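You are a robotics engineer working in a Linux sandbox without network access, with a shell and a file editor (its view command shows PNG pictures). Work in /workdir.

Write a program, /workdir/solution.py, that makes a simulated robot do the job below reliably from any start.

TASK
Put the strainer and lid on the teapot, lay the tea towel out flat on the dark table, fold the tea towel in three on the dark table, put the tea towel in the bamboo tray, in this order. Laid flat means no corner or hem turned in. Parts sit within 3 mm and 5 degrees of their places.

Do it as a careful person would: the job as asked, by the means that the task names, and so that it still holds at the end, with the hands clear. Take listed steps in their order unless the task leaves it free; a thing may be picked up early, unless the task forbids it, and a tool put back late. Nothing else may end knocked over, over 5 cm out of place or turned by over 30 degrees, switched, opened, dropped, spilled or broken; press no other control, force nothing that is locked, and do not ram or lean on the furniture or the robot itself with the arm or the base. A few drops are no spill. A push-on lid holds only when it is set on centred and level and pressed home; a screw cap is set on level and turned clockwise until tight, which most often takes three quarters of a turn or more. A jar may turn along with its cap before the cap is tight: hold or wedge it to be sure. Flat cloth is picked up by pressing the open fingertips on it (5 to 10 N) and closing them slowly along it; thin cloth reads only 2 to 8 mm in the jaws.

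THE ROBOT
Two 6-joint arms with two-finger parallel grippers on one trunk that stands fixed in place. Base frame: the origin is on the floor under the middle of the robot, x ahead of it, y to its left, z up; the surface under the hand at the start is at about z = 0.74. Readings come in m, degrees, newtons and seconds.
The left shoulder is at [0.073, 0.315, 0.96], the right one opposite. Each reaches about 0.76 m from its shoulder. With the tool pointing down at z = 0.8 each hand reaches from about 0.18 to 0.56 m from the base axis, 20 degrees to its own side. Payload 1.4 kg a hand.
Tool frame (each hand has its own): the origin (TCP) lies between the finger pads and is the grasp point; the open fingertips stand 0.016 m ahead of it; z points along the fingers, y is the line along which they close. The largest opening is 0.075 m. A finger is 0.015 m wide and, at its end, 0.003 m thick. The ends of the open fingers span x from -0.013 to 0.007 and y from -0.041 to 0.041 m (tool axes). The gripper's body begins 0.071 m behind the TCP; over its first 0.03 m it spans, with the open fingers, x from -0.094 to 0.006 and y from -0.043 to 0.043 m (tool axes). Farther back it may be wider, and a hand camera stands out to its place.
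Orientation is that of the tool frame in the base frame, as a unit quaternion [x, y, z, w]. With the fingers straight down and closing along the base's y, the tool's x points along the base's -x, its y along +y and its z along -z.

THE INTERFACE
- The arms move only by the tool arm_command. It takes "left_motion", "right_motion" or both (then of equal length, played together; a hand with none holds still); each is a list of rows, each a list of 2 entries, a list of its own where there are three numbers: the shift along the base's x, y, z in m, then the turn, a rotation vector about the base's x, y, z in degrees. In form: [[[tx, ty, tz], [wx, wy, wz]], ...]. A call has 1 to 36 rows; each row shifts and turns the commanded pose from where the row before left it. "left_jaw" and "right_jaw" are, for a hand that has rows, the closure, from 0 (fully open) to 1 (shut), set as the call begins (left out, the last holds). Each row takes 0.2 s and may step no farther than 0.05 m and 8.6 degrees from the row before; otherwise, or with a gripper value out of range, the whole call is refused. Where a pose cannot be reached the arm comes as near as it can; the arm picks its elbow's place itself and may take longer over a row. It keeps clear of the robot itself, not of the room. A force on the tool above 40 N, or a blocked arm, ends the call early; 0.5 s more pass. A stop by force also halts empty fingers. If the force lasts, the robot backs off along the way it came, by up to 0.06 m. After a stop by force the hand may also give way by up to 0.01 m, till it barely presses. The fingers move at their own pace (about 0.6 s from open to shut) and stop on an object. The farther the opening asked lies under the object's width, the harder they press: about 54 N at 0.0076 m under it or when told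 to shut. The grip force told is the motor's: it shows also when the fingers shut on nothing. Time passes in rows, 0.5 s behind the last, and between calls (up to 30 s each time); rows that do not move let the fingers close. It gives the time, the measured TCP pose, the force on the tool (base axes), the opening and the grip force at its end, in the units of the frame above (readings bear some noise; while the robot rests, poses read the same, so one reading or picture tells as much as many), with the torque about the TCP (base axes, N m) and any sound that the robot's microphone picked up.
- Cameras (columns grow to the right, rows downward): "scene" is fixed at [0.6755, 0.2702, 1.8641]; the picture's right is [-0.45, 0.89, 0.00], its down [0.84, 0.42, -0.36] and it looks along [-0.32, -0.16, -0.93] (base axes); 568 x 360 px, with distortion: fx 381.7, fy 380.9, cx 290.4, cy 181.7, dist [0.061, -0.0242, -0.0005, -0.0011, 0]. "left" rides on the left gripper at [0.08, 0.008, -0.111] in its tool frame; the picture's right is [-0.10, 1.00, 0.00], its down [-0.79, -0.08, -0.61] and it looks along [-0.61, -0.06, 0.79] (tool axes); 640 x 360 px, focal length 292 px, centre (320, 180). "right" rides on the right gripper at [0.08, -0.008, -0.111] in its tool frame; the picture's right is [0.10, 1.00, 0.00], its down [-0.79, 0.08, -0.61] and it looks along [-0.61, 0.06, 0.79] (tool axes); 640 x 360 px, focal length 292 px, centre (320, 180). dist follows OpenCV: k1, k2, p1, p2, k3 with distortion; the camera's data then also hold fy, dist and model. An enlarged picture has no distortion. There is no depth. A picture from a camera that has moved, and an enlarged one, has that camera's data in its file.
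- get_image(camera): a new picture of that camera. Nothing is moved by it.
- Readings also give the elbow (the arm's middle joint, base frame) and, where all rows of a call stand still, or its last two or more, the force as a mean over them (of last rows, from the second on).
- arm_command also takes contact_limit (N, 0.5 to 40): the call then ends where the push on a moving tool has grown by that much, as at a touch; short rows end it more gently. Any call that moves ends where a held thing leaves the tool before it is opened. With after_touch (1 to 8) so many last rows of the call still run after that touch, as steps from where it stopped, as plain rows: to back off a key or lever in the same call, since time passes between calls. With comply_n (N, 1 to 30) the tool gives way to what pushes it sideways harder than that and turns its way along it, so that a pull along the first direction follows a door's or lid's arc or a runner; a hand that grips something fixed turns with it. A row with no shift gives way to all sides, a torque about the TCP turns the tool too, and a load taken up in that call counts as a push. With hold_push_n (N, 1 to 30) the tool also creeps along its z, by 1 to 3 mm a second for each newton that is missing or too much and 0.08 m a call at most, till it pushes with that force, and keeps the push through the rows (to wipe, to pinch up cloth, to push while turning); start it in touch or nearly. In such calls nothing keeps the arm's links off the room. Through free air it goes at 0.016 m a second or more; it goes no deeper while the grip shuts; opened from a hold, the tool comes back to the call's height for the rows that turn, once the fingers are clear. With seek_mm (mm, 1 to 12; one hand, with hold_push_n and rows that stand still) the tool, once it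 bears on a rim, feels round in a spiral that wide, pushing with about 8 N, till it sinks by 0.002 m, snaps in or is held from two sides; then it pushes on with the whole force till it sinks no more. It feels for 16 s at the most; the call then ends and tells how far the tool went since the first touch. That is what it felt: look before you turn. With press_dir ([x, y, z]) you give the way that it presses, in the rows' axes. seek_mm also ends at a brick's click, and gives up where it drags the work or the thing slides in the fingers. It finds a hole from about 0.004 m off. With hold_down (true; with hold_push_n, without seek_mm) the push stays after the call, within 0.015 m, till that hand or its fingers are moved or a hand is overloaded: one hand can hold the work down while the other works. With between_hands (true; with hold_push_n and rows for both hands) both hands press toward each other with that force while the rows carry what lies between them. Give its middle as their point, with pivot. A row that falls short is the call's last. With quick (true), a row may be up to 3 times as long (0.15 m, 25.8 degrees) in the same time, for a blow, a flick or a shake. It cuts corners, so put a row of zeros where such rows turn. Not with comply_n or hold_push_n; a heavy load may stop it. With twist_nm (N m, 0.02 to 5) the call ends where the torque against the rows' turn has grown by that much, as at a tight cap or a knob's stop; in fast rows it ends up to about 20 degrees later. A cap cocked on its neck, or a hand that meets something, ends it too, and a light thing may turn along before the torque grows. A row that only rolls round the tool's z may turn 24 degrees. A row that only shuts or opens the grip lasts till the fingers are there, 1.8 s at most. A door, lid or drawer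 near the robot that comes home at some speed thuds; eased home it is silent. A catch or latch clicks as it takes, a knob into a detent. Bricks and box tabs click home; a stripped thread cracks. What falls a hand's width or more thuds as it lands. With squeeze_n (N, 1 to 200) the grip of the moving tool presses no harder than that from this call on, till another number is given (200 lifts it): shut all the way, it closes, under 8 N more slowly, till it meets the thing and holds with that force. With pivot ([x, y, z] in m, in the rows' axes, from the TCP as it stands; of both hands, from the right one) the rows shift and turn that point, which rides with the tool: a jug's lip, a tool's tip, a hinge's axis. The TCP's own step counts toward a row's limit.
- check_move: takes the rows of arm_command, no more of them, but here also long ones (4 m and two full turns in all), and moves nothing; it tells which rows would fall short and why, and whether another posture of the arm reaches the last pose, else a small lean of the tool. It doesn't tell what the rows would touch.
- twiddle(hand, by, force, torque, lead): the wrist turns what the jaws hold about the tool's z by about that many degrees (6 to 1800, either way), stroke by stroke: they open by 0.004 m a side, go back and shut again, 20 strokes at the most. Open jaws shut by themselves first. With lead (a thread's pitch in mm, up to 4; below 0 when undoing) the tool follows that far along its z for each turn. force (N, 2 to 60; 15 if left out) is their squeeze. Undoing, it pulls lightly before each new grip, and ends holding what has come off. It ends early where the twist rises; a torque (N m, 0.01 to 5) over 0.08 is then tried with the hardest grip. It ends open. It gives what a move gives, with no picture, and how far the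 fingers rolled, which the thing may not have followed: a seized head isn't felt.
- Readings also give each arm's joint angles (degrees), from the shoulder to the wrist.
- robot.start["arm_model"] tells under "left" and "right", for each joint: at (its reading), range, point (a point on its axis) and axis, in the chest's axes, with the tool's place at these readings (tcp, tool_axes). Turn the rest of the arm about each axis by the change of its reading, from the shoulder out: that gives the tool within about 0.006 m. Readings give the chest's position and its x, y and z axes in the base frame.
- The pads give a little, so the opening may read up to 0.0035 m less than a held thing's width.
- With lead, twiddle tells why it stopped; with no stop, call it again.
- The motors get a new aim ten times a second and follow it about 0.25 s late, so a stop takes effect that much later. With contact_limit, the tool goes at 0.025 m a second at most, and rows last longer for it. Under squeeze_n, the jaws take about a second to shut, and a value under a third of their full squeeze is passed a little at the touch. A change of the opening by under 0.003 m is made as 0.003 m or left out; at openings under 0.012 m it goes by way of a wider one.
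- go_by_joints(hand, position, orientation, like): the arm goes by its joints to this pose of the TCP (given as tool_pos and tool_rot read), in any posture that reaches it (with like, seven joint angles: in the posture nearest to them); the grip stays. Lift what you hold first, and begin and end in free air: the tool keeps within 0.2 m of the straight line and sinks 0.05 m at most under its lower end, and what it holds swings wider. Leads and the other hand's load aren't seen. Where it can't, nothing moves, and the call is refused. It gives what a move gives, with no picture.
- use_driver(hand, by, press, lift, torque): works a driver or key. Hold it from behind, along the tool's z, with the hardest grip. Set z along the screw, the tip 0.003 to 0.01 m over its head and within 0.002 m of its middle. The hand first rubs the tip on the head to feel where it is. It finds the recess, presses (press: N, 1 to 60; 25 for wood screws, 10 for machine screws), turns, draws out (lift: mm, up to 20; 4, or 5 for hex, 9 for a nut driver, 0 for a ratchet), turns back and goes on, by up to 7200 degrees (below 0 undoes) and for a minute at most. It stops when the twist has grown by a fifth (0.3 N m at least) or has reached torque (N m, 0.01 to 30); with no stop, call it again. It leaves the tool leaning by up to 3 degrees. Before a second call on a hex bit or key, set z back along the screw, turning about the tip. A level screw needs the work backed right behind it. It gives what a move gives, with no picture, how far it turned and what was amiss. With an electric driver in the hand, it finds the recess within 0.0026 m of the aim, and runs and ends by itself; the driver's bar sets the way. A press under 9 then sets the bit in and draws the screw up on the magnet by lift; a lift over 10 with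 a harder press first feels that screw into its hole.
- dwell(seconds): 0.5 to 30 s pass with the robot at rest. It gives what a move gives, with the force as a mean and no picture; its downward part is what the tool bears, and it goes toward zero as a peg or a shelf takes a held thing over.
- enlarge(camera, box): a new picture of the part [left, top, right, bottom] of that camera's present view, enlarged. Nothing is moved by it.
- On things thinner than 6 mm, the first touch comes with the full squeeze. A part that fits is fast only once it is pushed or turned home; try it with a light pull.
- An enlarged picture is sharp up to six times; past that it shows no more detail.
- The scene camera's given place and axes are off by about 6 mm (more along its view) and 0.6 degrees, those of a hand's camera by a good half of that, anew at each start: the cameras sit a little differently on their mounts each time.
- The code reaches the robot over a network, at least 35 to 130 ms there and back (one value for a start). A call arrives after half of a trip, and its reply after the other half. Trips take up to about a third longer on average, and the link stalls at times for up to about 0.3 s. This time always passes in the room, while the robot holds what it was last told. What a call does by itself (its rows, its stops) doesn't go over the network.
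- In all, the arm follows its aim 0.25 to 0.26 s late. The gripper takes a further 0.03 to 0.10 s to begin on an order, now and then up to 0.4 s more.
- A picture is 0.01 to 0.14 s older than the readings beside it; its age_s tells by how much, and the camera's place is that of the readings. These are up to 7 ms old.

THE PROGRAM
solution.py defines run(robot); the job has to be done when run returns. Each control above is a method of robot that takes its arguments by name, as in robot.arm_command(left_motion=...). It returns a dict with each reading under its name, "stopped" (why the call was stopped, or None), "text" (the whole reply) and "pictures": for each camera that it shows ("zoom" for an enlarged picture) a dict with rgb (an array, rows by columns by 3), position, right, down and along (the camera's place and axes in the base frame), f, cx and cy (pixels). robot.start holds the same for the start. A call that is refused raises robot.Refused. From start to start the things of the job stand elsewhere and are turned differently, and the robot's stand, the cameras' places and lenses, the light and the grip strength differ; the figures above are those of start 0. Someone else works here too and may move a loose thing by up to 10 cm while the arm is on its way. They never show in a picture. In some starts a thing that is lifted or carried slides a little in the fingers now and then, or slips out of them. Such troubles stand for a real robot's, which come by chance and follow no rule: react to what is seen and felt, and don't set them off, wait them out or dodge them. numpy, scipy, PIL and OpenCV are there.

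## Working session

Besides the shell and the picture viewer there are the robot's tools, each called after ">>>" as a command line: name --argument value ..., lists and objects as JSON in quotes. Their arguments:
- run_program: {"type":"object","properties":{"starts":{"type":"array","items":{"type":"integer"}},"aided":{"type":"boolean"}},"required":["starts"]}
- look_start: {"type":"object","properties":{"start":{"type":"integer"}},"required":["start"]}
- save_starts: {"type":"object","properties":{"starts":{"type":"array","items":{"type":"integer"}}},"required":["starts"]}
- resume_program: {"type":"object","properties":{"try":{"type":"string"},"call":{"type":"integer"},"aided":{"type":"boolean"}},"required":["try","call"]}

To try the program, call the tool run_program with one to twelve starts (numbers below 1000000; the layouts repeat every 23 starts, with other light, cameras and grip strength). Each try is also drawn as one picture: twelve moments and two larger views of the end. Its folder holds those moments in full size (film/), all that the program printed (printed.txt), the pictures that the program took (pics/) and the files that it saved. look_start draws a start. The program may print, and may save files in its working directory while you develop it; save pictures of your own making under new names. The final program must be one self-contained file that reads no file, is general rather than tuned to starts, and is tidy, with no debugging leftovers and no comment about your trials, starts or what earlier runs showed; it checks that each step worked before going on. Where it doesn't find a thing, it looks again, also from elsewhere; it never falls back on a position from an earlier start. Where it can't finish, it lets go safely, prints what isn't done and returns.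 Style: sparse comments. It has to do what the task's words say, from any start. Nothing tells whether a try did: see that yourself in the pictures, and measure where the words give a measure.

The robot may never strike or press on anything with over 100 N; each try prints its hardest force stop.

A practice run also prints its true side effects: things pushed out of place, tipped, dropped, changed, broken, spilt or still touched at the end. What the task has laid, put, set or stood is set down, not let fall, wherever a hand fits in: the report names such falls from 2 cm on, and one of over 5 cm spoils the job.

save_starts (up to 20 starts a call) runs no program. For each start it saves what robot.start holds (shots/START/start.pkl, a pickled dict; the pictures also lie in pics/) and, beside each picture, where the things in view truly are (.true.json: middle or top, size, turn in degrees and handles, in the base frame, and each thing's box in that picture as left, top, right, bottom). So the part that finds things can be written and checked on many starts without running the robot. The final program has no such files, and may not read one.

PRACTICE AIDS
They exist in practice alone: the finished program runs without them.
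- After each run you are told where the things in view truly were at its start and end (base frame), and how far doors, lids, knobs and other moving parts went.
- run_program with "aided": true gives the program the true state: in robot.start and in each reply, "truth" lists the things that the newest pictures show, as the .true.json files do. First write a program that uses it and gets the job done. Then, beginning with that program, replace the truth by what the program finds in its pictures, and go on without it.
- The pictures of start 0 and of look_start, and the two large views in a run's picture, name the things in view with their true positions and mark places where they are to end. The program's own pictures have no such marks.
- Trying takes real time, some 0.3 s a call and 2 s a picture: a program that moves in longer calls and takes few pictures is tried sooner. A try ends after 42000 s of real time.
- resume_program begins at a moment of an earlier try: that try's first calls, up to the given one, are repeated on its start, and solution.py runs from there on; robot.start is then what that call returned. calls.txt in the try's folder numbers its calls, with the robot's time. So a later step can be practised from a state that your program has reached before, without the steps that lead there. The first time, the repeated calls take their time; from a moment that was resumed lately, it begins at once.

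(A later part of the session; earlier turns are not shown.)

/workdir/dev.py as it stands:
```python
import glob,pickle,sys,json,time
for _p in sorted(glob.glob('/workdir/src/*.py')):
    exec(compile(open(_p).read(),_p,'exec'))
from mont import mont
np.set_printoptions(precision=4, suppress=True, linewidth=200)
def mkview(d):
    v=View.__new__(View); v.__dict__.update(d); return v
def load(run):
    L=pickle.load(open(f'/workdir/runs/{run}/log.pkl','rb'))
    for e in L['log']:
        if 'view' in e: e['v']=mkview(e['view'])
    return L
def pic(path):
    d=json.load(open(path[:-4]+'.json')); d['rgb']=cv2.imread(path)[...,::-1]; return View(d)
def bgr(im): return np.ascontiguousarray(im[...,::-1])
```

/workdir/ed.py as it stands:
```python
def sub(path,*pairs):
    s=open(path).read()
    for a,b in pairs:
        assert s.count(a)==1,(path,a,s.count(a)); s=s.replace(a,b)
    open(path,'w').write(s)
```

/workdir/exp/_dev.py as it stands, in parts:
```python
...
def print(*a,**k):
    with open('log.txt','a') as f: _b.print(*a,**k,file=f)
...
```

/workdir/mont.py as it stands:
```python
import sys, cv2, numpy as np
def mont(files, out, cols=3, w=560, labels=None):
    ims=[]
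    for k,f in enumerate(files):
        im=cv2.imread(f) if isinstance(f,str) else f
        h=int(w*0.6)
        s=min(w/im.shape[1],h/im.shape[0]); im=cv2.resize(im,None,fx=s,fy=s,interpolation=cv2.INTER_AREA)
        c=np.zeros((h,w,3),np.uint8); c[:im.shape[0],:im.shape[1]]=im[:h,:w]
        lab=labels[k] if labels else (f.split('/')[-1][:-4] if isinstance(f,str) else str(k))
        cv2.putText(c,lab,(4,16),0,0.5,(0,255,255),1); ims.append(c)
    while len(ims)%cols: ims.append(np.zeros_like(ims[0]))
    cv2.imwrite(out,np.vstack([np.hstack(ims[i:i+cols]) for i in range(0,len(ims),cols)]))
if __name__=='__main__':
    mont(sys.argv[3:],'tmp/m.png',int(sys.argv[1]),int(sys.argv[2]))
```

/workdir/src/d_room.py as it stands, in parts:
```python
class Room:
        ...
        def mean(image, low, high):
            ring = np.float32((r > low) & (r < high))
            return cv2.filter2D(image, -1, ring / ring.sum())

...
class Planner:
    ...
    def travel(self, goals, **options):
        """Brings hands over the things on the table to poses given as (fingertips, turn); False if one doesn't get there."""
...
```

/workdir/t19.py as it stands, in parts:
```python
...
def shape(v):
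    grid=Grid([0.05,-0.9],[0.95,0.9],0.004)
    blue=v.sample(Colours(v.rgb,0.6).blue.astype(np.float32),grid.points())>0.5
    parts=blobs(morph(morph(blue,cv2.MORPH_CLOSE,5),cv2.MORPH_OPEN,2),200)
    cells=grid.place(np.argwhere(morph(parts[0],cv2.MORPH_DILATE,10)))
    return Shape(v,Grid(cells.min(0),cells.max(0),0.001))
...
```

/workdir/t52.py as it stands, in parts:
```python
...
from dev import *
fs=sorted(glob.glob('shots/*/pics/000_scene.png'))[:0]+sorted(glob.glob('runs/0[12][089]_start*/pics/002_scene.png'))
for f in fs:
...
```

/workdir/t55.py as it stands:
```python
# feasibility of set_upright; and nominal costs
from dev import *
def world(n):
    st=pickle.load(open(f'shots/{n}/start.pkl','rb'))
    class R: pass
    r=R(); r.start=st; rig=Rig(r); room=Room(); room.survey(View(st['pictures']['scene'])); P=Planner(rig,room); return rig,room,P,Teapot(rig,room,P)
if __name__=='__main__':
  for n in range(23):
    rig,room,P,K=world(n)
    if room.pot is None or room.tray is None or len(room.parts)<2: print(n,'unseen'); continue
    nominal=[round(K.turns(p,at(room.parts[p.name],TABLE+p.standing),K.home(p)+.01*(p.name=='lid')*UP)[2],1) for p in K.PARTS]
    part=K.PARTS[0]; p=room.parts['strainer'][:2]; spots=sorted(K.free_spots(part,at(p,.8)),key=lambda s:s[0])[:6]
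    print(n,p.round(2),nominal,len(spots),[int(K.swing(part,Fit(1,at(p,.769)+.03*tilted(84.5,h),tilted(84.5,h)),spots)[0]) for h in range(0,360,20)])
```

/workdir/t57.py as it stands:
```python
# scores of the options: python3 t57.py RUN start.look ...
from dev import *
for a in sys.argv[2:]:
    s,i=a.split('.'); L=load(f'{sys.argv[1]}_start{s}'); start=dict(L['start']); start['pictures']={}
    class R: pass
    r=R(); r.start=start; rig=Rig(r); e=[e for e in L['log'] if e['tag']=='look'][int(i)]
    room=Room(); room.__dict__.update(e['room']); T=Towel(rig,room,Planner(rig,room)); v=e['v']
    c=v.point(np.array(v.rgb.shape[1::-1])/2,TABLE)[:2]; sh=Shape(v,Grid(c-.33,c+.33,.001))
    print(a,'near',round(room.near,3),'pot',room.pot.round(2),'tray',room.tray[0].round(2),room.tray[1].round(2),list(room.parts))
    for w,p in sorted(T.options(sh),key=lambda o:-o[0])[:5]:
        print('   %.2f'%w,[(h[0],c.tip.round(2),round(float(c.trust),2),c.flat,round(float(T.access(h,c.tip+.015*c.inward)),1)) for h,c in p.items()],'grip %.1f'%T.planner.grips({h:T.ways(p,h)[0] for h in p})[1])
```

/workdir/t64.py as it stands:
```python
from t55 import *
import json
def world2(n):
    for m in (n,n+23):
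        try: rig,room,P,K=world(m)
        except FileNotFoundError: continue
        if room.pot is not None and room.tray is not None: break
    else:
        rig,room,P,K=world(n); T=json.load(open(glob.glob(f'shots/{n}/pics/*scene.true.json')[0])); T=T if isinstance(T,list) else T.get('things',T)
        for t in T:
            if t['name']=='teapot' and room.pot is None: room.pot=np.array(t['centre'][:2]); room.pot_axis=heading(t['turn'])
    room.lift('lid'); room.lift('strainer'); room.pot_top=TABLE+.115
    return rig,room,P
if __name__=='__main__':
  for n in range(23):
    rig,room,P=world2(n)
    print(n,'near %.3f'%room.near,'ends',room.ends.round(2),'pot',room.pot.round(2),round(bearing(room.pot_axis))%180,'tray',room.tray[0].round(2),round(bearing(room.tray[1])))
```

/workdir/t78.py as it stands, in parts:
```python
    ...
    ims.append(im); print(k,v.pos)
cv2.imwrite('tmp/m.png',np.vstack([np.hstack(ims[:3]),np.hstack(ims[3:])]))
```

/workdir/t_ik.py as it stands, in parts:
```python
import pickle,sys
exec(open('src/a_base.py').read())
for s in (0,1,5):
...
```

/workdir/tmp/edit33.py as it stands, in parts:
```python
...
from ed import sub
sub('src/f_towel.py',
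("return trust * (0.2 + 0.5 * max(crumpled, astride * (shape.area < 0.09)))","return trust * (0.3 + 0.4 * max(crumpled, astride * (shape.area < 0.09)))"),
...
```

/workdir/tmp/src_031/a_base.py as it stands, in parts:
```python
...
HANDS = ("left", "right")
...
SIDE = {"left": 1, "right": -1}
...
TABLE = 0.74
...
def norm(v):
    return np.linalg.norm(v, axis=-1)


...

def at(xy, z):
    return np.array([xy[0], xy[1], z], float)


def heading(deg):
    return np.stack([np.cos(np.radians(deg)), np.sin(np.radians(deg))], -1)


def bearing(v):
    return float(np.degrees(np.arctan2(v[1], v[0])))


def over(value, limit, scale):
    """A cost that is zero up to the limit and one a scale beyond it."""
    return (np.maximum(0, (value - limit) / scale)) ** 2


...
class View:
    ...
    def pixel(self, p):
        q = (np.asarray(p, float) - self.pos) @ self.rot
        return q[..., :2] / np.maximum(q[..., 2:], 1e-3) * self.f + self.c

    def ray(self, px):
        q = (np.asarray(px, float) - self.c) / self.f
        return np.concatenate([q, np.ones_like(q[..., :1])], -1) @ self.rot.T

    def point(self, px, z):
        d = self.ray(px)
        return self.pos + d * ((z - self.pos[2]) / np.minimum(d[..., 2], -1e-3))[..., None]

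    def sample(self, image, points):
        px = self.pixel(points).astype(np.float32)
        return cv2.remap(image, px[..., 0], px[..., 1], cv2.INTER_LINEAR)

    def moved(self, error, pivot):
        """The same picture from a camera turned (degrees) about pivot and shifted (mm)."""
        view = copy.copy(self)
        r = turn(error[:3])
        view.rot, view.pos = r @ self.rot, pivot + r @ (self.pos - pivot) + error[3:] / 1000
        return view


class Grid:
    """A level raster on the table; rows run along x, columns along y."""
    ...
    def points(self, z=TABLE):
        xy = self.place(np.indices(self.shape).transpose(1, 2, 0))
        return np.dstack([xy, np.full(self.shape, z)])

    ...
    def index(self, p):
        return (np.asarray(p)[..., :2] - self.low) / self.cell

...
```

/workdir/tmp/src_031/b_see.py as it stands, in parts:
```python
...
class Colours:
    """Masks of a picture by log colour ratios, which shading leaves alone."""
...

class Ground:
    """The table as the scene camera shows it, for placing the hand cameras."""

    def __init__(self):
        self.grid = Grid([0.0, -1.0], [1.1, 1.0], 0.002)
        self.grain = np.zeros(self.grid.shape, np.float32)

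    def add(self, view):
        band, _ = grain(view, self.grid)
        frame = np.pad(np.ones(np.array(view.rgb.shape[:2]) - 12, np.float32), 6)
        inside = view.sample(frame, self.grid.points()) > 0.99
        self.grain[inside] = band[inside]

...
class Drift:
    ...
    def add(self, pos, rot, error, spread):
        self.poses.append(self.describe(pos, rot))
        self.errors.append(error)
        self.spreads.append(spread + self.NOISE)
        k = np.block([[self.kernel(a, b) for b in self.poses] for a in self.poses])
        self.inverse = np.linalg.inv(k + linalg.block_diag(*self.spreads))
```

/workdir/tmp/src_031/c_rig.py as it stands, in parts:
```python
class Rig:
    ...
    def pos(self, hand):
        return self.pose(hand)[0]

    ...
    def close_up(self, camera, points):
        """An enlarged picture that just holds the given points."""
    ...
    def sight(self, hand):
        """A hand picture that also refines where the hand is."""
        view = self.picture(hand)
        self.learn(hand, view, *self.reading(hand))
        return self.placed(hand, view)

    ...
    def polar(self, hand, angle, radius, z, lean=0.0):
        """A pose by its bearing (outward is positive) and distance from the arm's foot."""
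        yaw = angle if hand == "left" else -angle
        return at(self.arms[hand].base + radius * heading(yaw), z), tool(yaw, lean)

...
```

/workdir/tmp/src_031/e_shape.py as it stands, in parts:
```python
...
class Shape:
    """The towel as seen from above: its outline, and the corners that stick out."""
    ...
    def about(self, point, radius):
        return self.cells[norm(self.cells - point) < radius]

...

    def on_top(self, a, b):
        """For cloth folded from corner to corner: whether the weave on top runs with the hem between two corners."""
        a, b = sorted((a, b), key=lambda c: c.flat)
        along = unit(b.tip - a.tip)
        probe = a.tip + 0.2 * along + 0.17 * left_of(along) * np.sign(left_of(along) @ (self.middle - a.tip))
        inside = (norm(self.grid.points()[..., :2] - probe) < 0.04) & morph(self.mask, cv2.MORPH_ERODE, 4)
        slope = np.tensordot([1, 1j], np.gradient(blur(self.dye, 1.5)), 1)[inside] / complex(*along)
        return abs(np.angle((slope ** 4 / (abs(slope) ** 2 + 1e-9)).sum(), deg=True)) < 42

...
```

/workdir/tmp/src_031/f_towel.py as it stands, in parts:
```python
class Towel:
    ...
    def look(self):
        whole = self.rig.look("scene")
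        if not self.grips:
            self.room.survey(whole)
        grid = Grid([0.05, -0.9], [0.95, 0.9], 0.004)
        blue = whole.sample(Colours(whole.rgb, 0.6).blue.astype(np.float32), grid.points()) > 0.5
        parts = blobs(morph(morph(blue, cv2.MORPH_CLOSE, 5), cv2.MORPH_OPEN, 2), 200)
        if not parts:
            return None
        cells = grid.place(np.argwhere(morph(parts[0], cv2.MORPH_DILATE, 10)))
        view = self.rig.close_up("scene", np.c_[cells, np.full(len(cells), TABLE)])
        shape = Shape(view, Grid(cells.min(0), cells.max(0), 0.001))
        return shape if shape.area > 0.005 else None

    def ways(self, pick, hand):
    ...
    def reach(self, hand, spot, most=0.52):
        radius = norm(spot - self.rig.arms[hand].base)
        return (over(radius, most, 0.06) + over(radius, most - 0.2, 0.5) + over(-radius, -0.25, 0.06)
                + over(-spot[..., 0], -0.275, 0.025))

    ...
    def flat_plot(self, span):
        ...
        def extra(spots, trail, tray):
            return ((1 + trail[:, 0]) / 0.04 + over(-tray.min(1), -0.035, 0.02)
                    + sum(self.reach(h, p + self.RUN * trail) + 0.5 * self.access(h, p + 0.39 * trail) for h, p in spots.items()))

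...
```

```bash
cd /workdir; cat t66.py | head -30; cat > t80.py <<'E'
# which part of the table the scene camera misses
from dev import *
import os
files={int(d.split('start')[1]):d for d in sorted(glob.glob('runs/0*_start*')) if os.path.exists(d+'/pics/000_scene.json')}
files.update({n:f'shots/{n}' for n in range(40)})
near={7:.295,8:.295,12:.295,17:.295,18:.295,21:.295,22:.295}
G=Grid([.15,-.8],[.9,.8],.005); ims=[]; acc=np.zeros(G.shape)
for n,d in sorted(files.items()):
    v=pic(d+'/pics/000_scene.png'); px=v.pixel(G.points()); ok=((px>2)&(px<np.array(v.rgb.shape[1::-1])-3)).all(-1); acc+=ok
    box=lambda lo,hi:1-ok[tuple(slice(a,b) for a,b in zip(G.index(np.array(lo)).astype(int),G.index(np.array(hi)).astype(int)))].mean()
    a,b,c=box([.3,-.3],[.76,.25]),box([.25,-.62],[.66,-.2]),box([.25,.1],[.7,.62])
    if max(a,b,c)>0: print(n,n%23,v.pos.round(2),'plot %.3f tray %.3f left %.3f'%(a,b,c))
print(len(files))
cv2.imwrite('tmp/m.png',cv2.resize(cv2.applyColorMap((np.clip(acc/len(files)*4-3,0,1)*255).astype(np.uint8)[::-1,::-1],cv2.COLORMAP_JET),None,fx=2,fy=2))
E
python3 t80.py
```

```text
# kinematics of S (lay_end), far pinch and A (lay_flat) on all layouts
from t12 import *
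from t64 import world2
import io,contextlib
def setup(n):
    rig0,room,_=world2(n); start.update(rig0.robot.start); start['stopped']=None; start['text']=''
    f=Fake(); f.arms=rig0.arms; rig=Rig(f); P=Planner(rig,room); T=Towel(rig,room,P); rig.width=lambda h:.002
    W=[]; ac=f.arm_command
    def g(**a):
        P0={h:(np.array(f.st[h+'_tool_pos']),Rotation.from_quat(f.st[h+'_tool_rot']).as_matrix()) for h in HANDS}
        for k in range(len(a.get('left_motion') or a['right_motion'])):
            P0={h:(P0[h][0]+a[h+'_motion'][k][0],turn(a[h+'_motion'][k][1])@P0[h][1]) if h+'_motion' in a else P0[h] for h in HANDS}
            body=[(room.clearance(p+P.BODY[:,:3]@R.T)-P.BODY[:,3]).min() for p,R in P0.values()]
            W.append((norm(np.subtract(*[p+R@f.arms[h].wrist for h,(p,R) in P0.items()])),min(f.arms[h].margin(*P0[h])[1] for h in HANDS),min(body)))
        return ac(**a)
    f.arm_command=g
    return rig,room,P,T,W
if __name__=='__main__':
  for n in map(int,sys.argv[1:]) if sys.argv[1:] else range(23):
    rig,room,P,T,W=setup(n); out=[]; t0=time.time()
    def snap(t):
        out.append(f"{t} {rig.tip('left')[:2].round(2)} z"+' '.join(str(rig.rot(h)[:,2].round(1)) for h in HANDS)+' in'+' '.join(str((rig.rot(h)@T.grips[h].T@at(T.corners[h].inward,0)).round(1)) for h in HANDS))
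    T.snap=snap; T.stretch=lambda:.276; T.variant=lambda n,o:o[-1]
    def take(pick):
        rots,c=P.grips({h:T.ways(pick,h)[0] for h in HANDS}); T.corners=pick
        P.travel({h:(at(pick[h].tip+.015*pick[h].inward,TABLE),rots[h]) for h in HANDS}); T.grips=rots; W.clear()
        return f"grip {c:.1f} "+' '.join('ang%.0f lean%.0f'%(np.degrees(np.arccos(abs(rots[h][:2,1]@pick[h].inward))),np.degrees(np.arccos(-rots[h][2,2]))) for h in HANDS)
    with contextlib.redirect_stdout(io.StringIO()):
        spots,trail=T.interim_plot(.276,0.21,.31,0.025,range(-40,41,8),[((0.21,0.145),(0.21,-0.145))]); c1=T.cost
        take({h:Corner(spots[h]+.04*trail,unit(trail-SIDE[h]*left_of(trail)),1,h=='left') for h in HANDS}); T.spread(False,0); w1=np.min(W,0).round(3); n1=len(W)
0 0 [0.68 0.27 1.86] plot 0.000 tray 0.000 left 0.048
1 1 [ 0.64 -0.15  1.87] plot 0.000 tray 0.000 left 0.000
2 2 [0.57 0.13 1.84] plot 0.000 tray 0.000 left 0.027
3 3 [ 0.62 -0.04  1.87] plot 0.049 tray 0.000 left 0.000
6 6 [ 0.58 -0.04  1.88] plot 0.033 tray 0.000 left 0.000
7 7 [0.71 0.09 1.87] plot 0.000 tray 0.000 left 0.003
8 8 [0.54 0.05 1.89] plot 0.000 tray 0.000 left 0.033
9 9 [0.55 0.38 1.82] plot 0.000 tray 0.000 left 0.026
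10 10 [0.62 0.05 1.88] plot 0.005 tray 0.000 left 0.084
11 11 [0.72 0.3  2.15] plot 0.002 tray 0.000 left 0.149
12 12 [0.65 0.21 1.84] plot 0.000 tray 0.000 left 0.015
13 13 [0.34 0.09 1.87] plot 0.000 tray 0.011 left 0.000
14 14 [0.64 0.22 1.84] plot 0.000 tray 0.000 left 0.071
15 15 [ 0.72 -0.15  1.86] plot 0.000 tray 0.000 left 0.003
16 16 [0.63 0.31 2.18] plot 0.000 tray 0.000 left 0.030
18 18 [ 0.48 -0.06  1.9 ] plot 0.000 tray 0.119 left 0.000
19 19 [0.59 0.49 2.15] plot 0.000 tray 0.000 left 0.021
20 20 [ 0.65 -0.24  1.87] plot 0.012 tray 0.016 left 0.072
21 21 [ 0.52 -0.33  1.89] plot 0.000 tray 0.038 left 0.000
22 22 [0.41 0.14 1.88] plot 0.000 tray 0.000 left 0.096
23 0 [0.48 0.1  1.92] plot 0.003 tray 0.002 left 0.000
24 1 [0.47 0.32 1.83] plot 0.000 tray 0.000 left 0.366
25 2 [0.48 0.14 1.88] plot 0.000 tray 0.000 left 0.027
27 4 [0.62 0.27 1.85] plot 0.000 tray 0.000 left 0.018
28 5 [0.64 0.26 1.83] plot 0.000 tray 0.000 left 0.087
29 6 [0.52 0.27 1.83] plot 0.000 tray 0.000 left 0.079
31 8 [ 0.74 -0.26  1.81] plot 0.000 tray 0.041 left 0.000
32 9 [0.55 0.29 1.85] plot 0.000 tray 0.000 left 0.014
33 10 [ 0.48 -0.41  1.85] plot 0.000 tray 0.160 left 0.000
36 13 [ 0.59 -0.02  1.86] plot 0.004 tray 0.000 left 0.000
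37 14 [0.54 0.08 1.88] plot 0.000 tray 0.000 left 0.039
38 15 [ 0.52 -0.18  1.9 ] plot 0.000 tray 0.001 left 0.000
96 4 [0.68 0.36 2.18] plot 0.000 tray 0.000 left 0.025
107 15 [ 0.6  -0.24  1.88] plot 0.000 tray 0.000 left 0.003
112 20 [ 0.62 -0.18  1.89] plot 0.031 tray 0.008 left 0.095
115 0 [ 0.45 -0.09  1.91] plot 0.037 tray 0.364 left 0.000
134 19 [0.47 0.16 1.88] plot 0.000 tray 0.000 left 0.011
159 21 [ 0.55 -0.39  1.86] plot 0.000 tray 0.057 left 0.000
230 0 [ 0.65 -0.17  1.85] plot 0.054 tray 0.237 left 0.000
231 1 [0.52 0.29 2.2 ] plot 0.000 tray 0.000 left 0.265
233 3 [0.59 0.2  1.84] plot 0.001 tray 0.000 left 0.222
235 5 [ 0.55 -0.06  1.88] plot 0.063 tray 0.049 left 0.000
237 7 [ 0.55 -0.12  1.9 ] plot 0.000 tray 0.005 left 0.000
239 9 [ 0.43 -0.2   1.87] plot 0.000 tray 0.215 left 0.000
242 12 [ 0.44 -0.07  1.88] plot 0.000 tray 0.065 left 0.000
249 19 [0.54 0.24 1.86] plot 0.000 tray 0.000 left 0.023
250 20 [ 0.22 -0.    1.91] plot 0.000 tray 0.000 left 0.060
253 0 [ 0.63 -0.18  1.85] plot 0.054 tray 0.278 left 0.000
254 1 [0.48 0.1  1.89] plot 0.000 tray 0.000 left 0.044
256 3 [ 0.48 -0.04  1.9 ] plot 0.006 tray 0.000 left 0.000
258 5 [ 0.52 -0.    1.89] plot 0.028 tray 0.000 left 0.000
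260 7 [ 0.24 -0.36  2.2 ] plot 0.000 tray 0.001 left 0.000
261 8 [ 0.6  -0.11  1.87] plot 0.000 tray 0.001 left 0.000
272 19 [0.44 0.19 1.88] plot 0.000 tray 0.000 left 0.018
273 20 [ 0.66 -0.1   1.88] plot 0.020 tray 0.000 left 0.006
274 21 [0.71 0.21 2.23] plot 0.000 tray 0.000 left 0.099
276 0 [0.6  0.85 1.55] plot 0.000 tray 0.000 left 0.001
277 1 [0.62 0.18 1.85] plot 0.000 tray 0.000 left 0.057
279 3 [0.66 0.15 1.83] plot 0.001 tray 0.000 left 0.171
280 4 [0.48 0.38 1.84] plot 0.000 tray 0.000 left 0.086
287 11 [0.72 0.08 1.82] plot 0.002 tray 0.020 left 0.000
288 12 [0.46 0.22 1.87] plot 0.000 tray 0.000 left 0.004
295 19 [0.54 0.24 1.85] plot 0.000 tray 0.000 left 0.024
296 20 [0.41 0.03 1.92] plot 0.000 tray 0.000 left 0.338
297 21 [ 0.53 -0.17  1.92] plot 0.000 tray 0.001 left 0.000
299 0 [0.61 0.07 1.9 ] plot 0.015 tray 0.000 left 0.000
301 2 [ 0.48 -0.02  1.9 ] plot 0.000 tray 0.023 left 0.000
303 4 [0.59 0.44 2.18] plot 0.000 tray 0.000 left 0.089
306 7 [0.44 0.14 1.9 ] plot 0.000 tray 0.000 left 0.008
307 8 [0.44 0.19 1.87] plot 0.000 tray 0.000 left 0.031
309 10 [0.54 0.16 2.25] plot 0.000 tray 0.000 left 0.068
313 14 [0.63 0.13 1.86] plot 0.000 tray 0.000 left 0.053
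318 19 [0.52 0.35 1.83] plot 0.000 tray 0.000 left 0.020
319 20 [0.63 0.38 2.16] plot 0.000 tray 0.000 left 0.403
320 21 [ 0.64 -0.26  1.89] plot 0.000 tray 0.002 left 0.000
322 0 [ 0.64 -0.33  2.18] plot 0.013 tray 0.312 left 0.000
326 4 [ 0.64 -0.18  1.86] plot 0.034 tray 0.129 left 0.000
334 12 [ 0.23 -0.27  1.8 ] plot 0.000 tray 0.060 left 0.000
335 13 [0.59 0.22 1.85] plot 0.000 tray 0.000 left 0.001
342 20 [ 0.51 -0.34  2.25] plot 0.000 tray 0.064 left 0.000
343 21 [0.54 0.06 1.92] plot 0.000 tray 0.000 left 0.099
110
```

```bash
cd /workdir; python3 - <<'E'
from ed import sub
sub('src/a_base.py',("""    def ray(self, px):
""","""    def shows(self, p, margin):
        px = self.pixel(p)
        return ((px > margin) & (px < np.array(self.rgb.shape[1::-1]) - 1 - margin)).all(-1)

    def ray(self, px):
"""),("""def at(xy, z):
    return np.array([xy[0], xy[1], z], float)
""","""def at(xy, z):
    return np.array([xy[0], xy[1], z], float)


def on_top(points):
    return np.c_[points, np.full(len(points), TABLE + 0.003)]
""".replace("def on_top","def on_cloth")))
sub('src/b_see.py',('''class Ground:
''','''def widened(view, other, shared):
    """A picture with a margin filled in from another one, which is matched to it at shared points."""
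    own, warm = view.sample(Colours(view.rgb).warm, shared[None]), Colours(other.rgb).warm
    moves = (other.moved(np.r_[0, 0, 0, shift, 0], other.pos) for shift in itertools.product(range(-14, 15), repeat=2))
    other = min(moves, key=lambda moved: np.var(moved.sample(warm, shared[None]) - own))
    gains = view.sample(view.rgb, shared[None])[0].mean(0) / (other.sample(other.rgb, shared[None])[0].mean(0) + 1)
    wide = copy.copy(view)
    wide.c = view.c + 150
    px = np.indices(np.add(view.rgb.shape[:2], 300))[::-1].transpose(1, 2, 0)
    wide.rgb = np.clip(other.sample(other.rgb, wide.point(px, shared[0, 2])) * gains, 0, 255).astype(np.uint8)
    wide.rgb[152:-152, 152:-152] = view.rgb[2:-2, 2:-2]
    return wide


class Ground:
'''))
sub('src/f_towel.py',("""        view = self.rig.close_up("scene", np.c_[cells, np.full(len(cells), TABLE)])
        shape = Shape(view, Grid(cells.min(0), cells.max(0), 0.001))
        return shape if shape.area > 0.005 else None
""",'''        view = self.rig.close_up("scene", on_cloth(cells))
        shape = Shape(view, Grid(cells.min(0), cells.max(0), 0.001))
        if shape.area < 0.005:
            return None
        cut = shape.outline[~view.shows(on_cloth(shape.outline), 3)]
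        if len(cut) < 5 or self.grips:
            return shape
        shared = on_cloth(shape.about(cut[len(cut) // 2], 0.07)[::7])
        return Shape(widened(view, self.peek(cut), shared), Grid(cells.min(0) - 0.07, cells.max(0) + 0.07, 0.001))

    def peek(self, places):
        """A hand's picture of what lies round places at the edge of the scene camera's view."""
        hand = min(HANDS, key=lambda h: self.reach(h, places.mean(0)))
        out = places.mean(0) - self.rig.arms[hand].base
        radius, lean = np.interp(norm(out), [0.3, 0.47, 0.7], [0.27, 0.27, 0.48]), np.interp(norm(out), [0.3, 0.47], [0, 18])
        self.planner.travel({hand: self.rig.polar(hand, SIDE[hand] * bearing(out), radius, 0.98, lean)}, jaws={hand: 0})
        self.rig.sight(hand)
        return self.rig.close_up(hand, on_cloth(np.concatenate([places + 0.1 * heading(a) for a in range(0, 360, 45)])))
'''),("""            return ((1 + trail[:, 0]) / 0.04 + over(-tray.min(1), -0.035, 0.02)
""","""            return ((1 + trail[:, 0]) / 0.04 + over(-tray.min(1), -0.035, 0.02) + over(spots["left"][:, 0], self.room.far - 0.065, 0.02)
"""))
E
W=160 C=12 python3 sheet.py 031 326 330 334 335 337 339 342 343
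```

```text
(no output)
```

View /workdir/tmp/m.png

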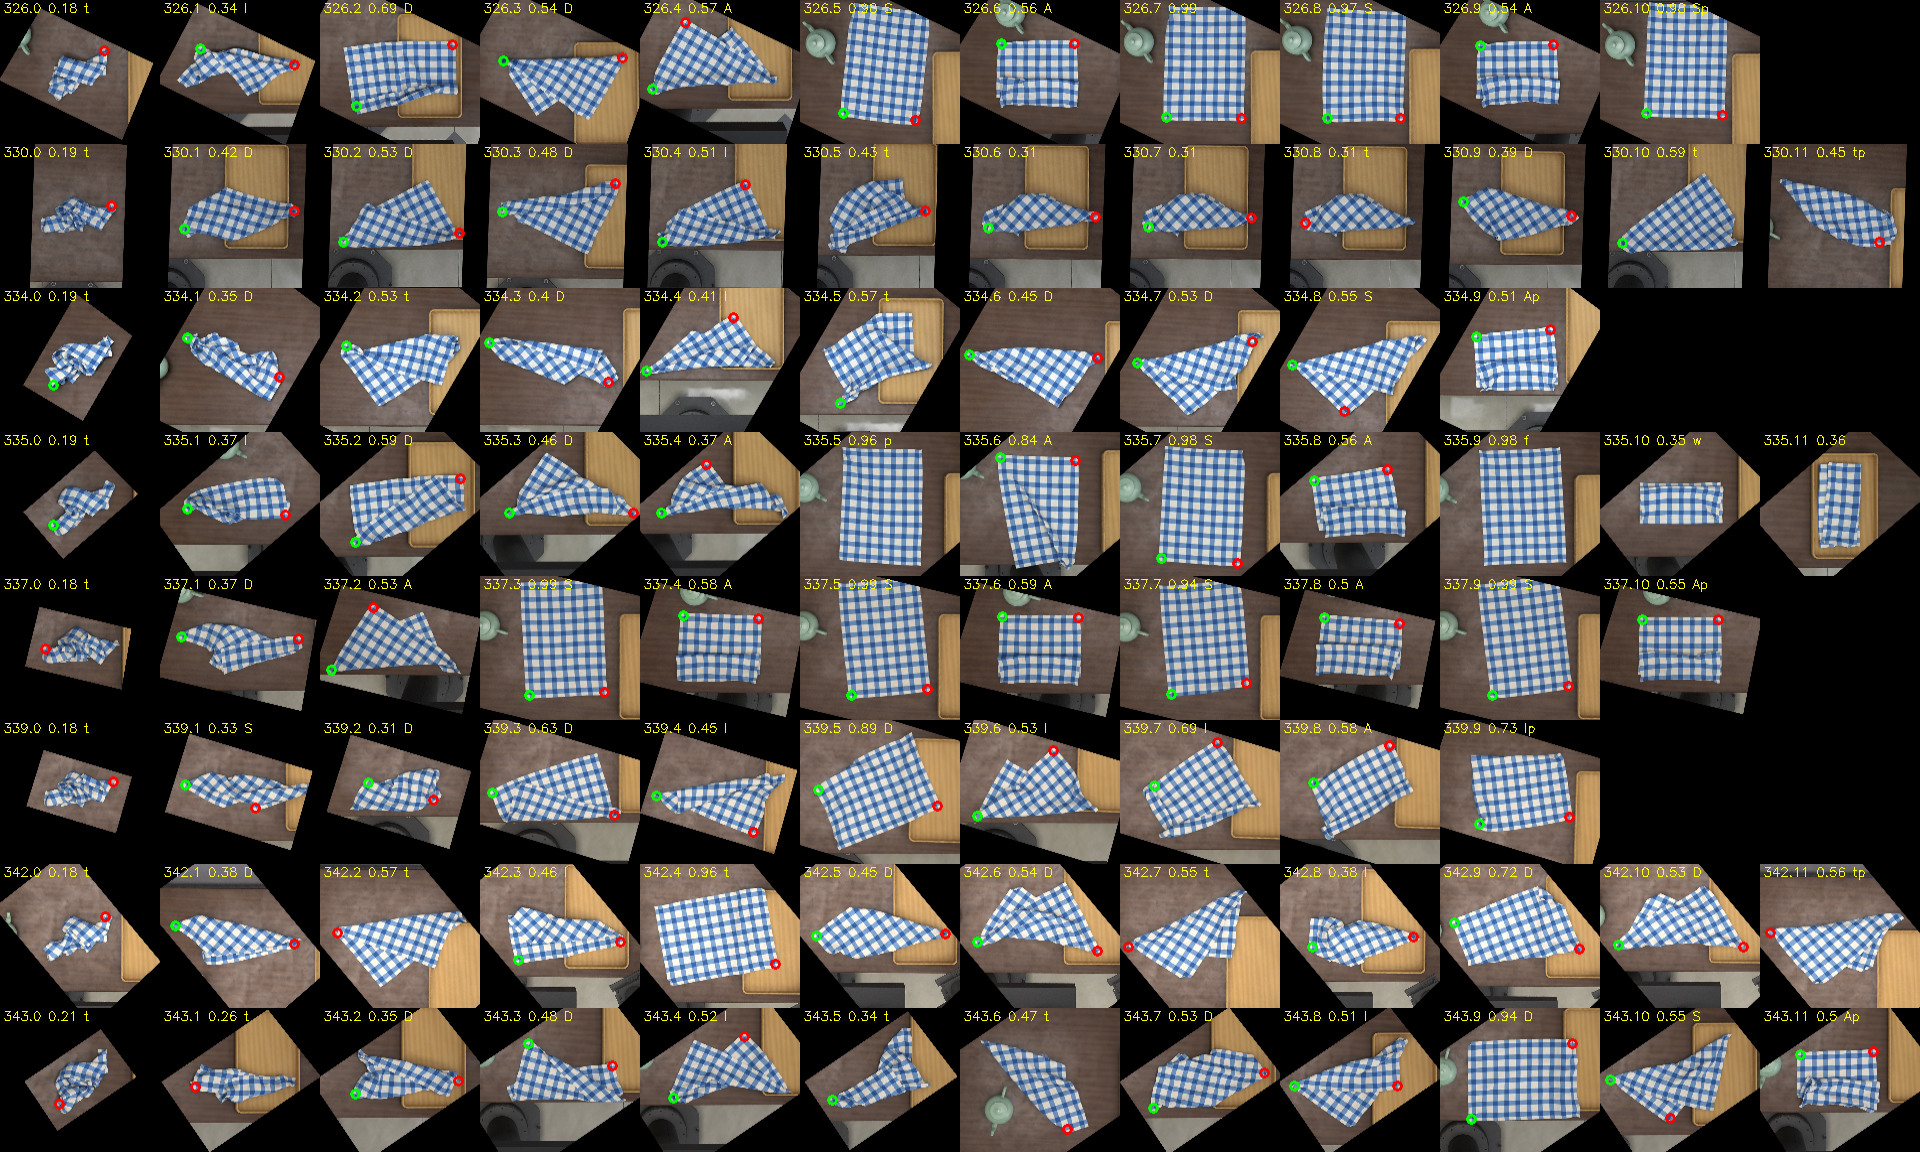

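```bash
cd /workdir; cat t75.py; cat t64.py | head -20; python3 t57.py 031 330.2 330.3 330.4 334.2 334.7 342.2 342.4 342.6 342.10 343.4 343.8 343.9 339.6
```

```text
# kinematics of lay_peaks (+ top hem pick), fold and stow on all layouts
from t66 import *
from multiprocessing import Pool
def one(n):
    rig,room,P,T,W=setup(n); T.snap=lambda t:None; T.stretch=lambda:.43; rig.squeeze=lambda h:50; rig.sight=lambda h:None; rig.width=lambda h:.003
    def take(pick):
        rots,c=P.grips({h:T.ways(pick,h)[0] for h in pick}); T.corners=pick
        P.travel({h:(at(pick[h].tip+.015*pick[h].inward,TABLE),rots[h]) for h in pick}); T.grips=rots; W.clear(); return c
    out=f'{n} '
    with contextlib.redirect_stdout(io.StringIO()):
        ip=T.interim_plot; got=[]
        def g(*a): r=ip(*a); got.append((r,T.cost)); return r
        T.interim_plot=g
        for top in (0,1,-1):
            m=np.array([.5,-.02]); take({h:Corner(m+[0,SIDE[h]*.24],np.array([-.3,-SIDE[h]*.95]),1,False) for h in HANDS}); T.spread(False,top)
            (s,t),c=got[-1]; mid=(s['left']+s['right'])/2; res=[]
            for sg in (1,-1):
                a=mid+sg*.245*left_of(t); b=mid+.235*t+sg*.085*left_of(t); al=unit(b-a); sq=left_of(al)*np.sign(left_of(al)@(mid+.1*t-a))
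                A,B=Corner(a,unit(mid-a+.25*t*.4),1,False),Corner(b,unit(sq-al),1,True)
                res.append(min(sum(.2*T.access(h,c.tip) for h,c in p.items())+(T.strain(p)/8)**2 for p in ({'left':A,'right':B},{'left':B,'right':A}) if p['left'].tip[1]>p['right'].tip[1]-.08))
            out+=f"| top{top} c{c:.1f} {mid.round(2)} {bearing(t):.0f} pick {res[0]:.1f} {res[1]:.1f} {np.min(W,0).round(2)} "
        s,t=T.flat_plot(.276); m=(s['left']+s['right'])/2; x0=max(room.near,.25)+.02; c=m+t*(m[0]-x0-.14)/-t[0]
        class S:
            def box(s): return c,left_of(t),.29,.14
        W.clear(); T.stow(S())
        out+=f"| stow {np.min(W,0).round(3)[1:]} n{len(W)}"
    return out
if __name__=='__main__':
    for l in Pool(2).map(one,list(map(int,sys.argv[1:])) or range(23)): print(l)
from t55 import *
import json
def world2(n):
    for m in (n,n+23):
        try: rig,room,P,K=world(m)
        except FileNotFoundError: continue
        if room.pot is not None and room.tray is not None: break
    else:
        rig,room,P,K=world(n); T=json.load(open(glob.glob(f'shots/{n}/pics/*scene.true.json')[0])); T=T if isinstance(T,list) else T.get('things',T)
        for t in T:
            if t['name']=='teapot' and room.pot is None: room.pot=np.array(t['centre'][:2]); room.pot_axis=heading(t['turn'])
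    room.lift('lid'); room.lift('strainer'); room.pot_top=TABLE+.115
    return rig,room,P
if __name__=='__main__':
  for n in range(23):
    rig,room,P=world2(n)
    print(n,'near %.3f'%room.near,'ends',room.ends.round(2),'pot',room.pot.round(2),round(bearing(room.pot_axis))%180,'tray',room.tray[0].round(2),round(bearing(room.tray[1])))
330.2 near 0.298 pot [0.55 0.24] tray [ 0.51 -0.34] [ 1.   -0.02] []
   0.60 [('l', array([0.3 , 0.03]), 0.8, False, 0.1), ('r', array([ 0.54, -0.29]), 1.0, True, 0.1)] grip 0.0
   0.50 [('l', array([0.34, 0.04]), 0.8, False, 0.0), ('r', array([ 0.54, -0.29]), 1.0, True, 0.1)] grip 0.1
   0.45 [('l', array([0.34, 0.04]), 0.8, False, 0.0), ('r', array([ 0.36, -0.42]), 0.8, False, 0.1)] grip 4.3
   0.45 [('l', array([0.34, 0.04]), 0.8, False, 0.0), ('r', array([ 0.33, -0.41]), 0.8, False, 0.3)] grip 12.1
   0.45 [('l', array([0.3 , 0.03]), 0.8, False, 0.1), ('r', array([ 0.36, -0.42]), 0.8, False, 0.1)] grip 4.1
330.3 near 0.294 pot [0.55 0.24] tray [ 0.51 -0.34] [ 1.   -0.02] []
   1.60 [('l', array([ 0.38, -0.24]), 1.0, True, 4.2), ('r', array([ 0.64, -0.36]), 1.0, True, 0.9)] grip 68.3
   0.56 [('l', array([0.52, 0.08]), 0.8, False, 0.2), ('r', array([ 0.64, -0.36]), 1.0, True, 0.9)] grip 0.7
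   0.24 [('l', array([0.54, 0.09]), 0.8, False, 0.2), ('r', array([ 0.64, -0.36]), 1.0, True, 0.9)] grip 2.3
   0.21 [('l', array([ 0.48, -0.01]), 0.1, False, 0.3), ('r', array([ 0.38, -0.24]), 1.0, True, 0.6)] grip 26.4
   0.08 [('l', array([0.52, 0.08]), 0.8, False, 0.2), ('r', array([ 0.38, -0.24]), 1.0, True, 0.6)] grip 26.2
330.4 near 0.296 pot [0.55 0.24] tray [ 0.51 -0.34] [ 1.   -0.02] []
   0.45 [('l', array([0.35, 0.05]), 0.8, False, 0.0), ('r', array([ 0.36, -0.4 ]), 0.8, False, 0.0)] grip 3.2
   0.27 [('l', array([0.35, 0.05]), 0.8, False, 0.0), ('r', array([ 0.54, -0.27]), 1.0, True, 0.1)] grip 0.5
   0.15 [('l', array([0.35, 0.05]), 0.8, False, 0.0), ('r', array([ 0.33, -0.38]), 0.25, False, 0.3)] grip 8.3
   0.08 [('l', array([0.31, 0.04]), 0.1, False, 0.0), ('r', array([ 0.54, -0.27]), 1.0, True, 0.1)] grip 0.4
   0.06 [('l', array([ 0.43, -0.03]), 0.1, False, 0.1), ('r', array([ 0.36, -0.4 ]), 0.8, False, 0.0)] grip 3.2
334.2 near 0.3 pot [0.5  0.41] tray [ 0.52 -0.31] [1. 0.] []
   0.09 [('l', array([0.6 , 0.12]), 1.0, True, 0.7), ('r', array([ 0.44, -0.23]), 0.94, True, 0.0)] grip 1.3
   0.06 [('l', array([0.6 , 0.12]), 1.0, True, 0.7)] grip 0.5
   0.06 [('r', array([0.6 , 0.12]), 1.0, True, 6.7)] grip 20.1
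   0.05 [('l', array([ 0.44, -0.23]), 0.94, True, 5.8)] grip 16.7
   0.05 [('r', array([ 0.44, -0.23]), 0.94, True, 0.0)] grip 0.8
334.7 near 0.302 pot [0.5  0.41] tray [ 0.52 -0.31] [ 1. -0.] []
   0.19 [('l', array([0.53, 0.19]), 0.8, False, 0.1), ('r', array([ 0.63, -0.28]), 0.8, False, 0.8)] grip 1.9
   0.19 [('l', array([0.53, 0.19]), 0.8, False, 0.1), ('r', array([ 0.64, -0.26]), 0.8, False, 0.8)] grip 0.6
   0.17 [('l', array([0.53, 0.19]), 0.8, False, 0.1), ('r', array([ 0.34, -0.  ]), 0.26, False, 0.0)] grip 0.4
   0.06 [('l', array([ 0.63, -0.28]), 0.8, False, 22.8)] grip 283.8
   0.06 [('r', array([ 0.63, -0.28]), 0.8, False, 0.8)] grip 1.8
342.2 near 0.186 pot [0.39 0.02] tray [ 0.4  -0.52] [ 1.   -0.02] []
   0.45 [('l', array([ 0.55, -0.05]), 0.8, False, 4.4), ('r', array([ 0.59, -0.53]), 0.8, False, 2.3)] grip 25.7
   0.45 [('l', array([ 0.58, -0.08]), 0.8, False, 5.3), ('r', array([ 0.59, -0.53]), 0.8, False, 2.3)] grip 28.5
   0.19 [('l', array([ 0.55, -0.05]), 0.8, False, 4.4), ('r', array([ 0.63, -0.51]), 0.8, False, 1.8)] grip 2.1
   0.08 [('l', array([ 0.36, -0.22]), 1.0, True, 2.6), ('r', array([ 0.59, -0.53]), 0.8, False, 2.3)] grip 25.4
   0.08 [('l', array([ 0.36, -0.22]), 1.0, True, 2.6), ('r', array([ 0.63, -0.51]), 0.8, False, 1.8)] grip 1.8
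342.4 near 0.186 pot [0.39 0.02] tray [ 0.4  -0.52] [ 1.   -0.02] []
   3.00 [('l', array([ 0.59, -0.48]), 0.8, True, 48.7), ('r', array([ 0.31, -0.53]), 1.0, True, 0.0)] grip 1238.7
   1.60 [('l', array([ 0.31, -0.53]), 1.0, True, 33.1), ('r', array([ 0.59, -0.48]), 0.8, True, 1.1)] grip 939.1
   0.50 [('l', array([ 0.53, -0.08]), 0.99, True, 3.8), ('r', array([ 0.25, -0.14]), 0.8, False, 0.3)] grip 8.7
   0.50 [('l', array([ 0.53, -0.08]), 0.99, True, 3.8), ('r', array([ 0.27, -0.13]), 0.8, False, 0.0)] grip 8.2
   0.50 [('l', array([ 0.25, -0.14]), 0.8, False, 0.5), ('r', array([ 0.53, -0.08]), 0.99, True, 0.1)] grip 136.7
342.6 near 0.188 pot [0.39 0.02] tray [ 0.4  -0.52] [ 1.   -0.02] []
   1.50 [('l', array([ 0.51, -0.4 ]), 1.0, True, 28.2), ('r', array([ 0.26, -0.53]), 0.8, False, 0.2)] grip 420.2
   0.19 [('l', array([ 0.3 , -0.07]), 0.8, False, 0.1), ('r', array([ 0.26, -0.53]), 0.8, False, 0.2)] grip 0.3
   0.08 [('l', array([ 0.3 , -0.07]), 0.8, False, 0.1), ('r', array([ 0.51, -0.4 ]), 1.0, True, 1.4)] grip 32.4
   0.06 [('l', array([ 0.3 , -0.07]), 0.8, False, 0.1), ('r', array([ 0.5 , -0.24]), 0.1, False, 0.0)] grip 1.1
   0.06 [('l', array([ 0.3 , -0.07]), 0.8, False, 0.1)] grip 0.0
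342.10 near 0.186 pot [0.39 0.02] tray [ 0.4  -0.52] [ 1.   -0.02] []
   0.19 [('l', array([ 0.28, -0.05]), 0.8, False, 0.0), ('r', array([ 0.27, -0.54]), 0.8, False, 0.0)] grip 0.3
   0.19 [('l', array([ 0.26, -0.09]), 0.8, False, 0.1), ('r', array([ 0.27, -0.54]), 0.8, False, 0.0)] grip 0.4
   0.07 [('l', array([ 0.28, -0.05]), 0.8, False, 0.0), ('r', array([ 0.47, -0.23]), 0.11, False, 0.0)] grip 0.5
   0.06 [('l', array([ 0.49, -0.38]), 0.1, False, 22.0), ('r', array([ 0.27, -0.54]), 0.8, False, 0.0)] grip 274.9
   0.06 [('l', array([ 0.28, -0.05]), 0.8, False, 0.0)] grip 0.0
343.4 near 0.302 pot [0.48 0.1 ] tray [ 0.52 -0.45] [ 1.   -0.01] []
   0.34 [('l', array([ 0.54, -0.1 ]), 1.0, True, 2.8), ('r', array([ 0.35, -0.45]), 0.45, False, 0.4)] grip 17.3
   0.26 [('l', array([ 0.32, -0.01]), 0.34, False, 0.0), ('r', array([ 0.56, -0.28]), 1.0, True, 0.1)] grip 0.1
   0.08 [('l', array([ 0.35, -0.01]), 0.1, False, 0.1), ('r', array([ 0.56, -0.28]), 1.0, True, 0.1)] grip 0.1
   0.08 [('l', array([ 0.31, -0.07]), 0.1, False, 0.1), ('r', array([ 0.56, -0.28]), 1.0, True, 0.1)] grip 0.1
   0.05 [('l', array([ 0.35, -0.45]), 0.45, False, 21.7)] grip 330.6
343.8 near 0.302 pot [0.48 0.1 ] tray [ 0.52 -0.45] [1. 0.] []
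   0.60 [('l', array([ 0.51, -0.05]), 0.8, False, 1.3), ('r', array([ 0.5 , -0.45]), 1.0, True, 0.1)] grip 2.8
   0.19 [('l', array([ 0.51, -0.05]), 0.8, False, 1.3), ('r', array([ 0.67, -0.47]), 0.8, False, 3.8)] grip 5.6
   0.17 [('l', array([ 0.51, -0.05]), 0.8, False, 1.3), ('r', array([ 0.37, -0.28]), 0.27, False, 0.0)] grip 2.9
   0.16 [('l', array([ 0.37, -0.28]), 0.27, False, 5.5), ('r', array([ 0.67, -0.47]), 0.8, False, 3.8)] grip 49.1
   0.06 [('l', array([ 0.51, -0.05]), 0.8, False, 1.3), ('r', array([ 0.37, -0.26]), 0.1, False, 0.0)] grip 2.9
343.9 near 0.302 pot [0.48 0.1 ] tray [ 0.52 -0.45] [ 1. -0.] []
   0.50 [('l', array([ 0.31, -0.4 ]), 0.8, True, 14.6), ('r', array([ 0.59, -0.39]), 0.8, False, 0.2)] grip 492.9
   0.50 [('l', array([0.3, 0. ]), 1.0, True, 1.7), ('r', array([0.56, 0.01]), 0.8, False, 1.3)] grip 3.5
   0.50 [('l', array([ 0.59, -0.39]), 0.8, False, 31.8), ('r', array([ 0.31, -0.4 ]), 0.8, True, 0.4)] grip 668.8
   0.50 [('l', array([0.56, 0.01]), 0.8, False, 3.1), ('r', array([0.3, 0. ]), 1.0, True, 1.7)] grip 32.6
   0.32 [('l', array([0.3, 0. ]), 1.0, True, 1.7), ('r', array([ 0.59, -0.01]), 0.8, False, 1.4)] grip 5.6
339.6 near 0.298 pot [0.55 0.21] tray [ 0.52 -0.46] [ 1.   -0.03] []
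   0.64 [('l', array([ 0.57, -0.26]), 1.0, True, 15.4), ('r', array([ 0.34, -0.42]), 0.8, False, 0.6)] grip 184.1
   0.19 [('l', array([0.32, 0.03]), 0.8, False, 0.0), ('r', array([ 0.34, -0.42]), 0.8, False, 0.6)] grip 29.7
   0.08 [('l', array([ 0.52, -0.09]), 1.0, True, 2.1), ('r', array([ 0.34, -0.42]), 0.8, False, 0.6)] grip 30.6
   0.08 [('l', array([0.32, 0.03]), 0.8, False, 0.0), ('r', array([ 0.57, -0.26]), 1.0, True, 0.1)] grip 0.1
   0.06 [('l', array([0.32, 0.03]), 0.8, False, 0.0)] grip 0.0
```

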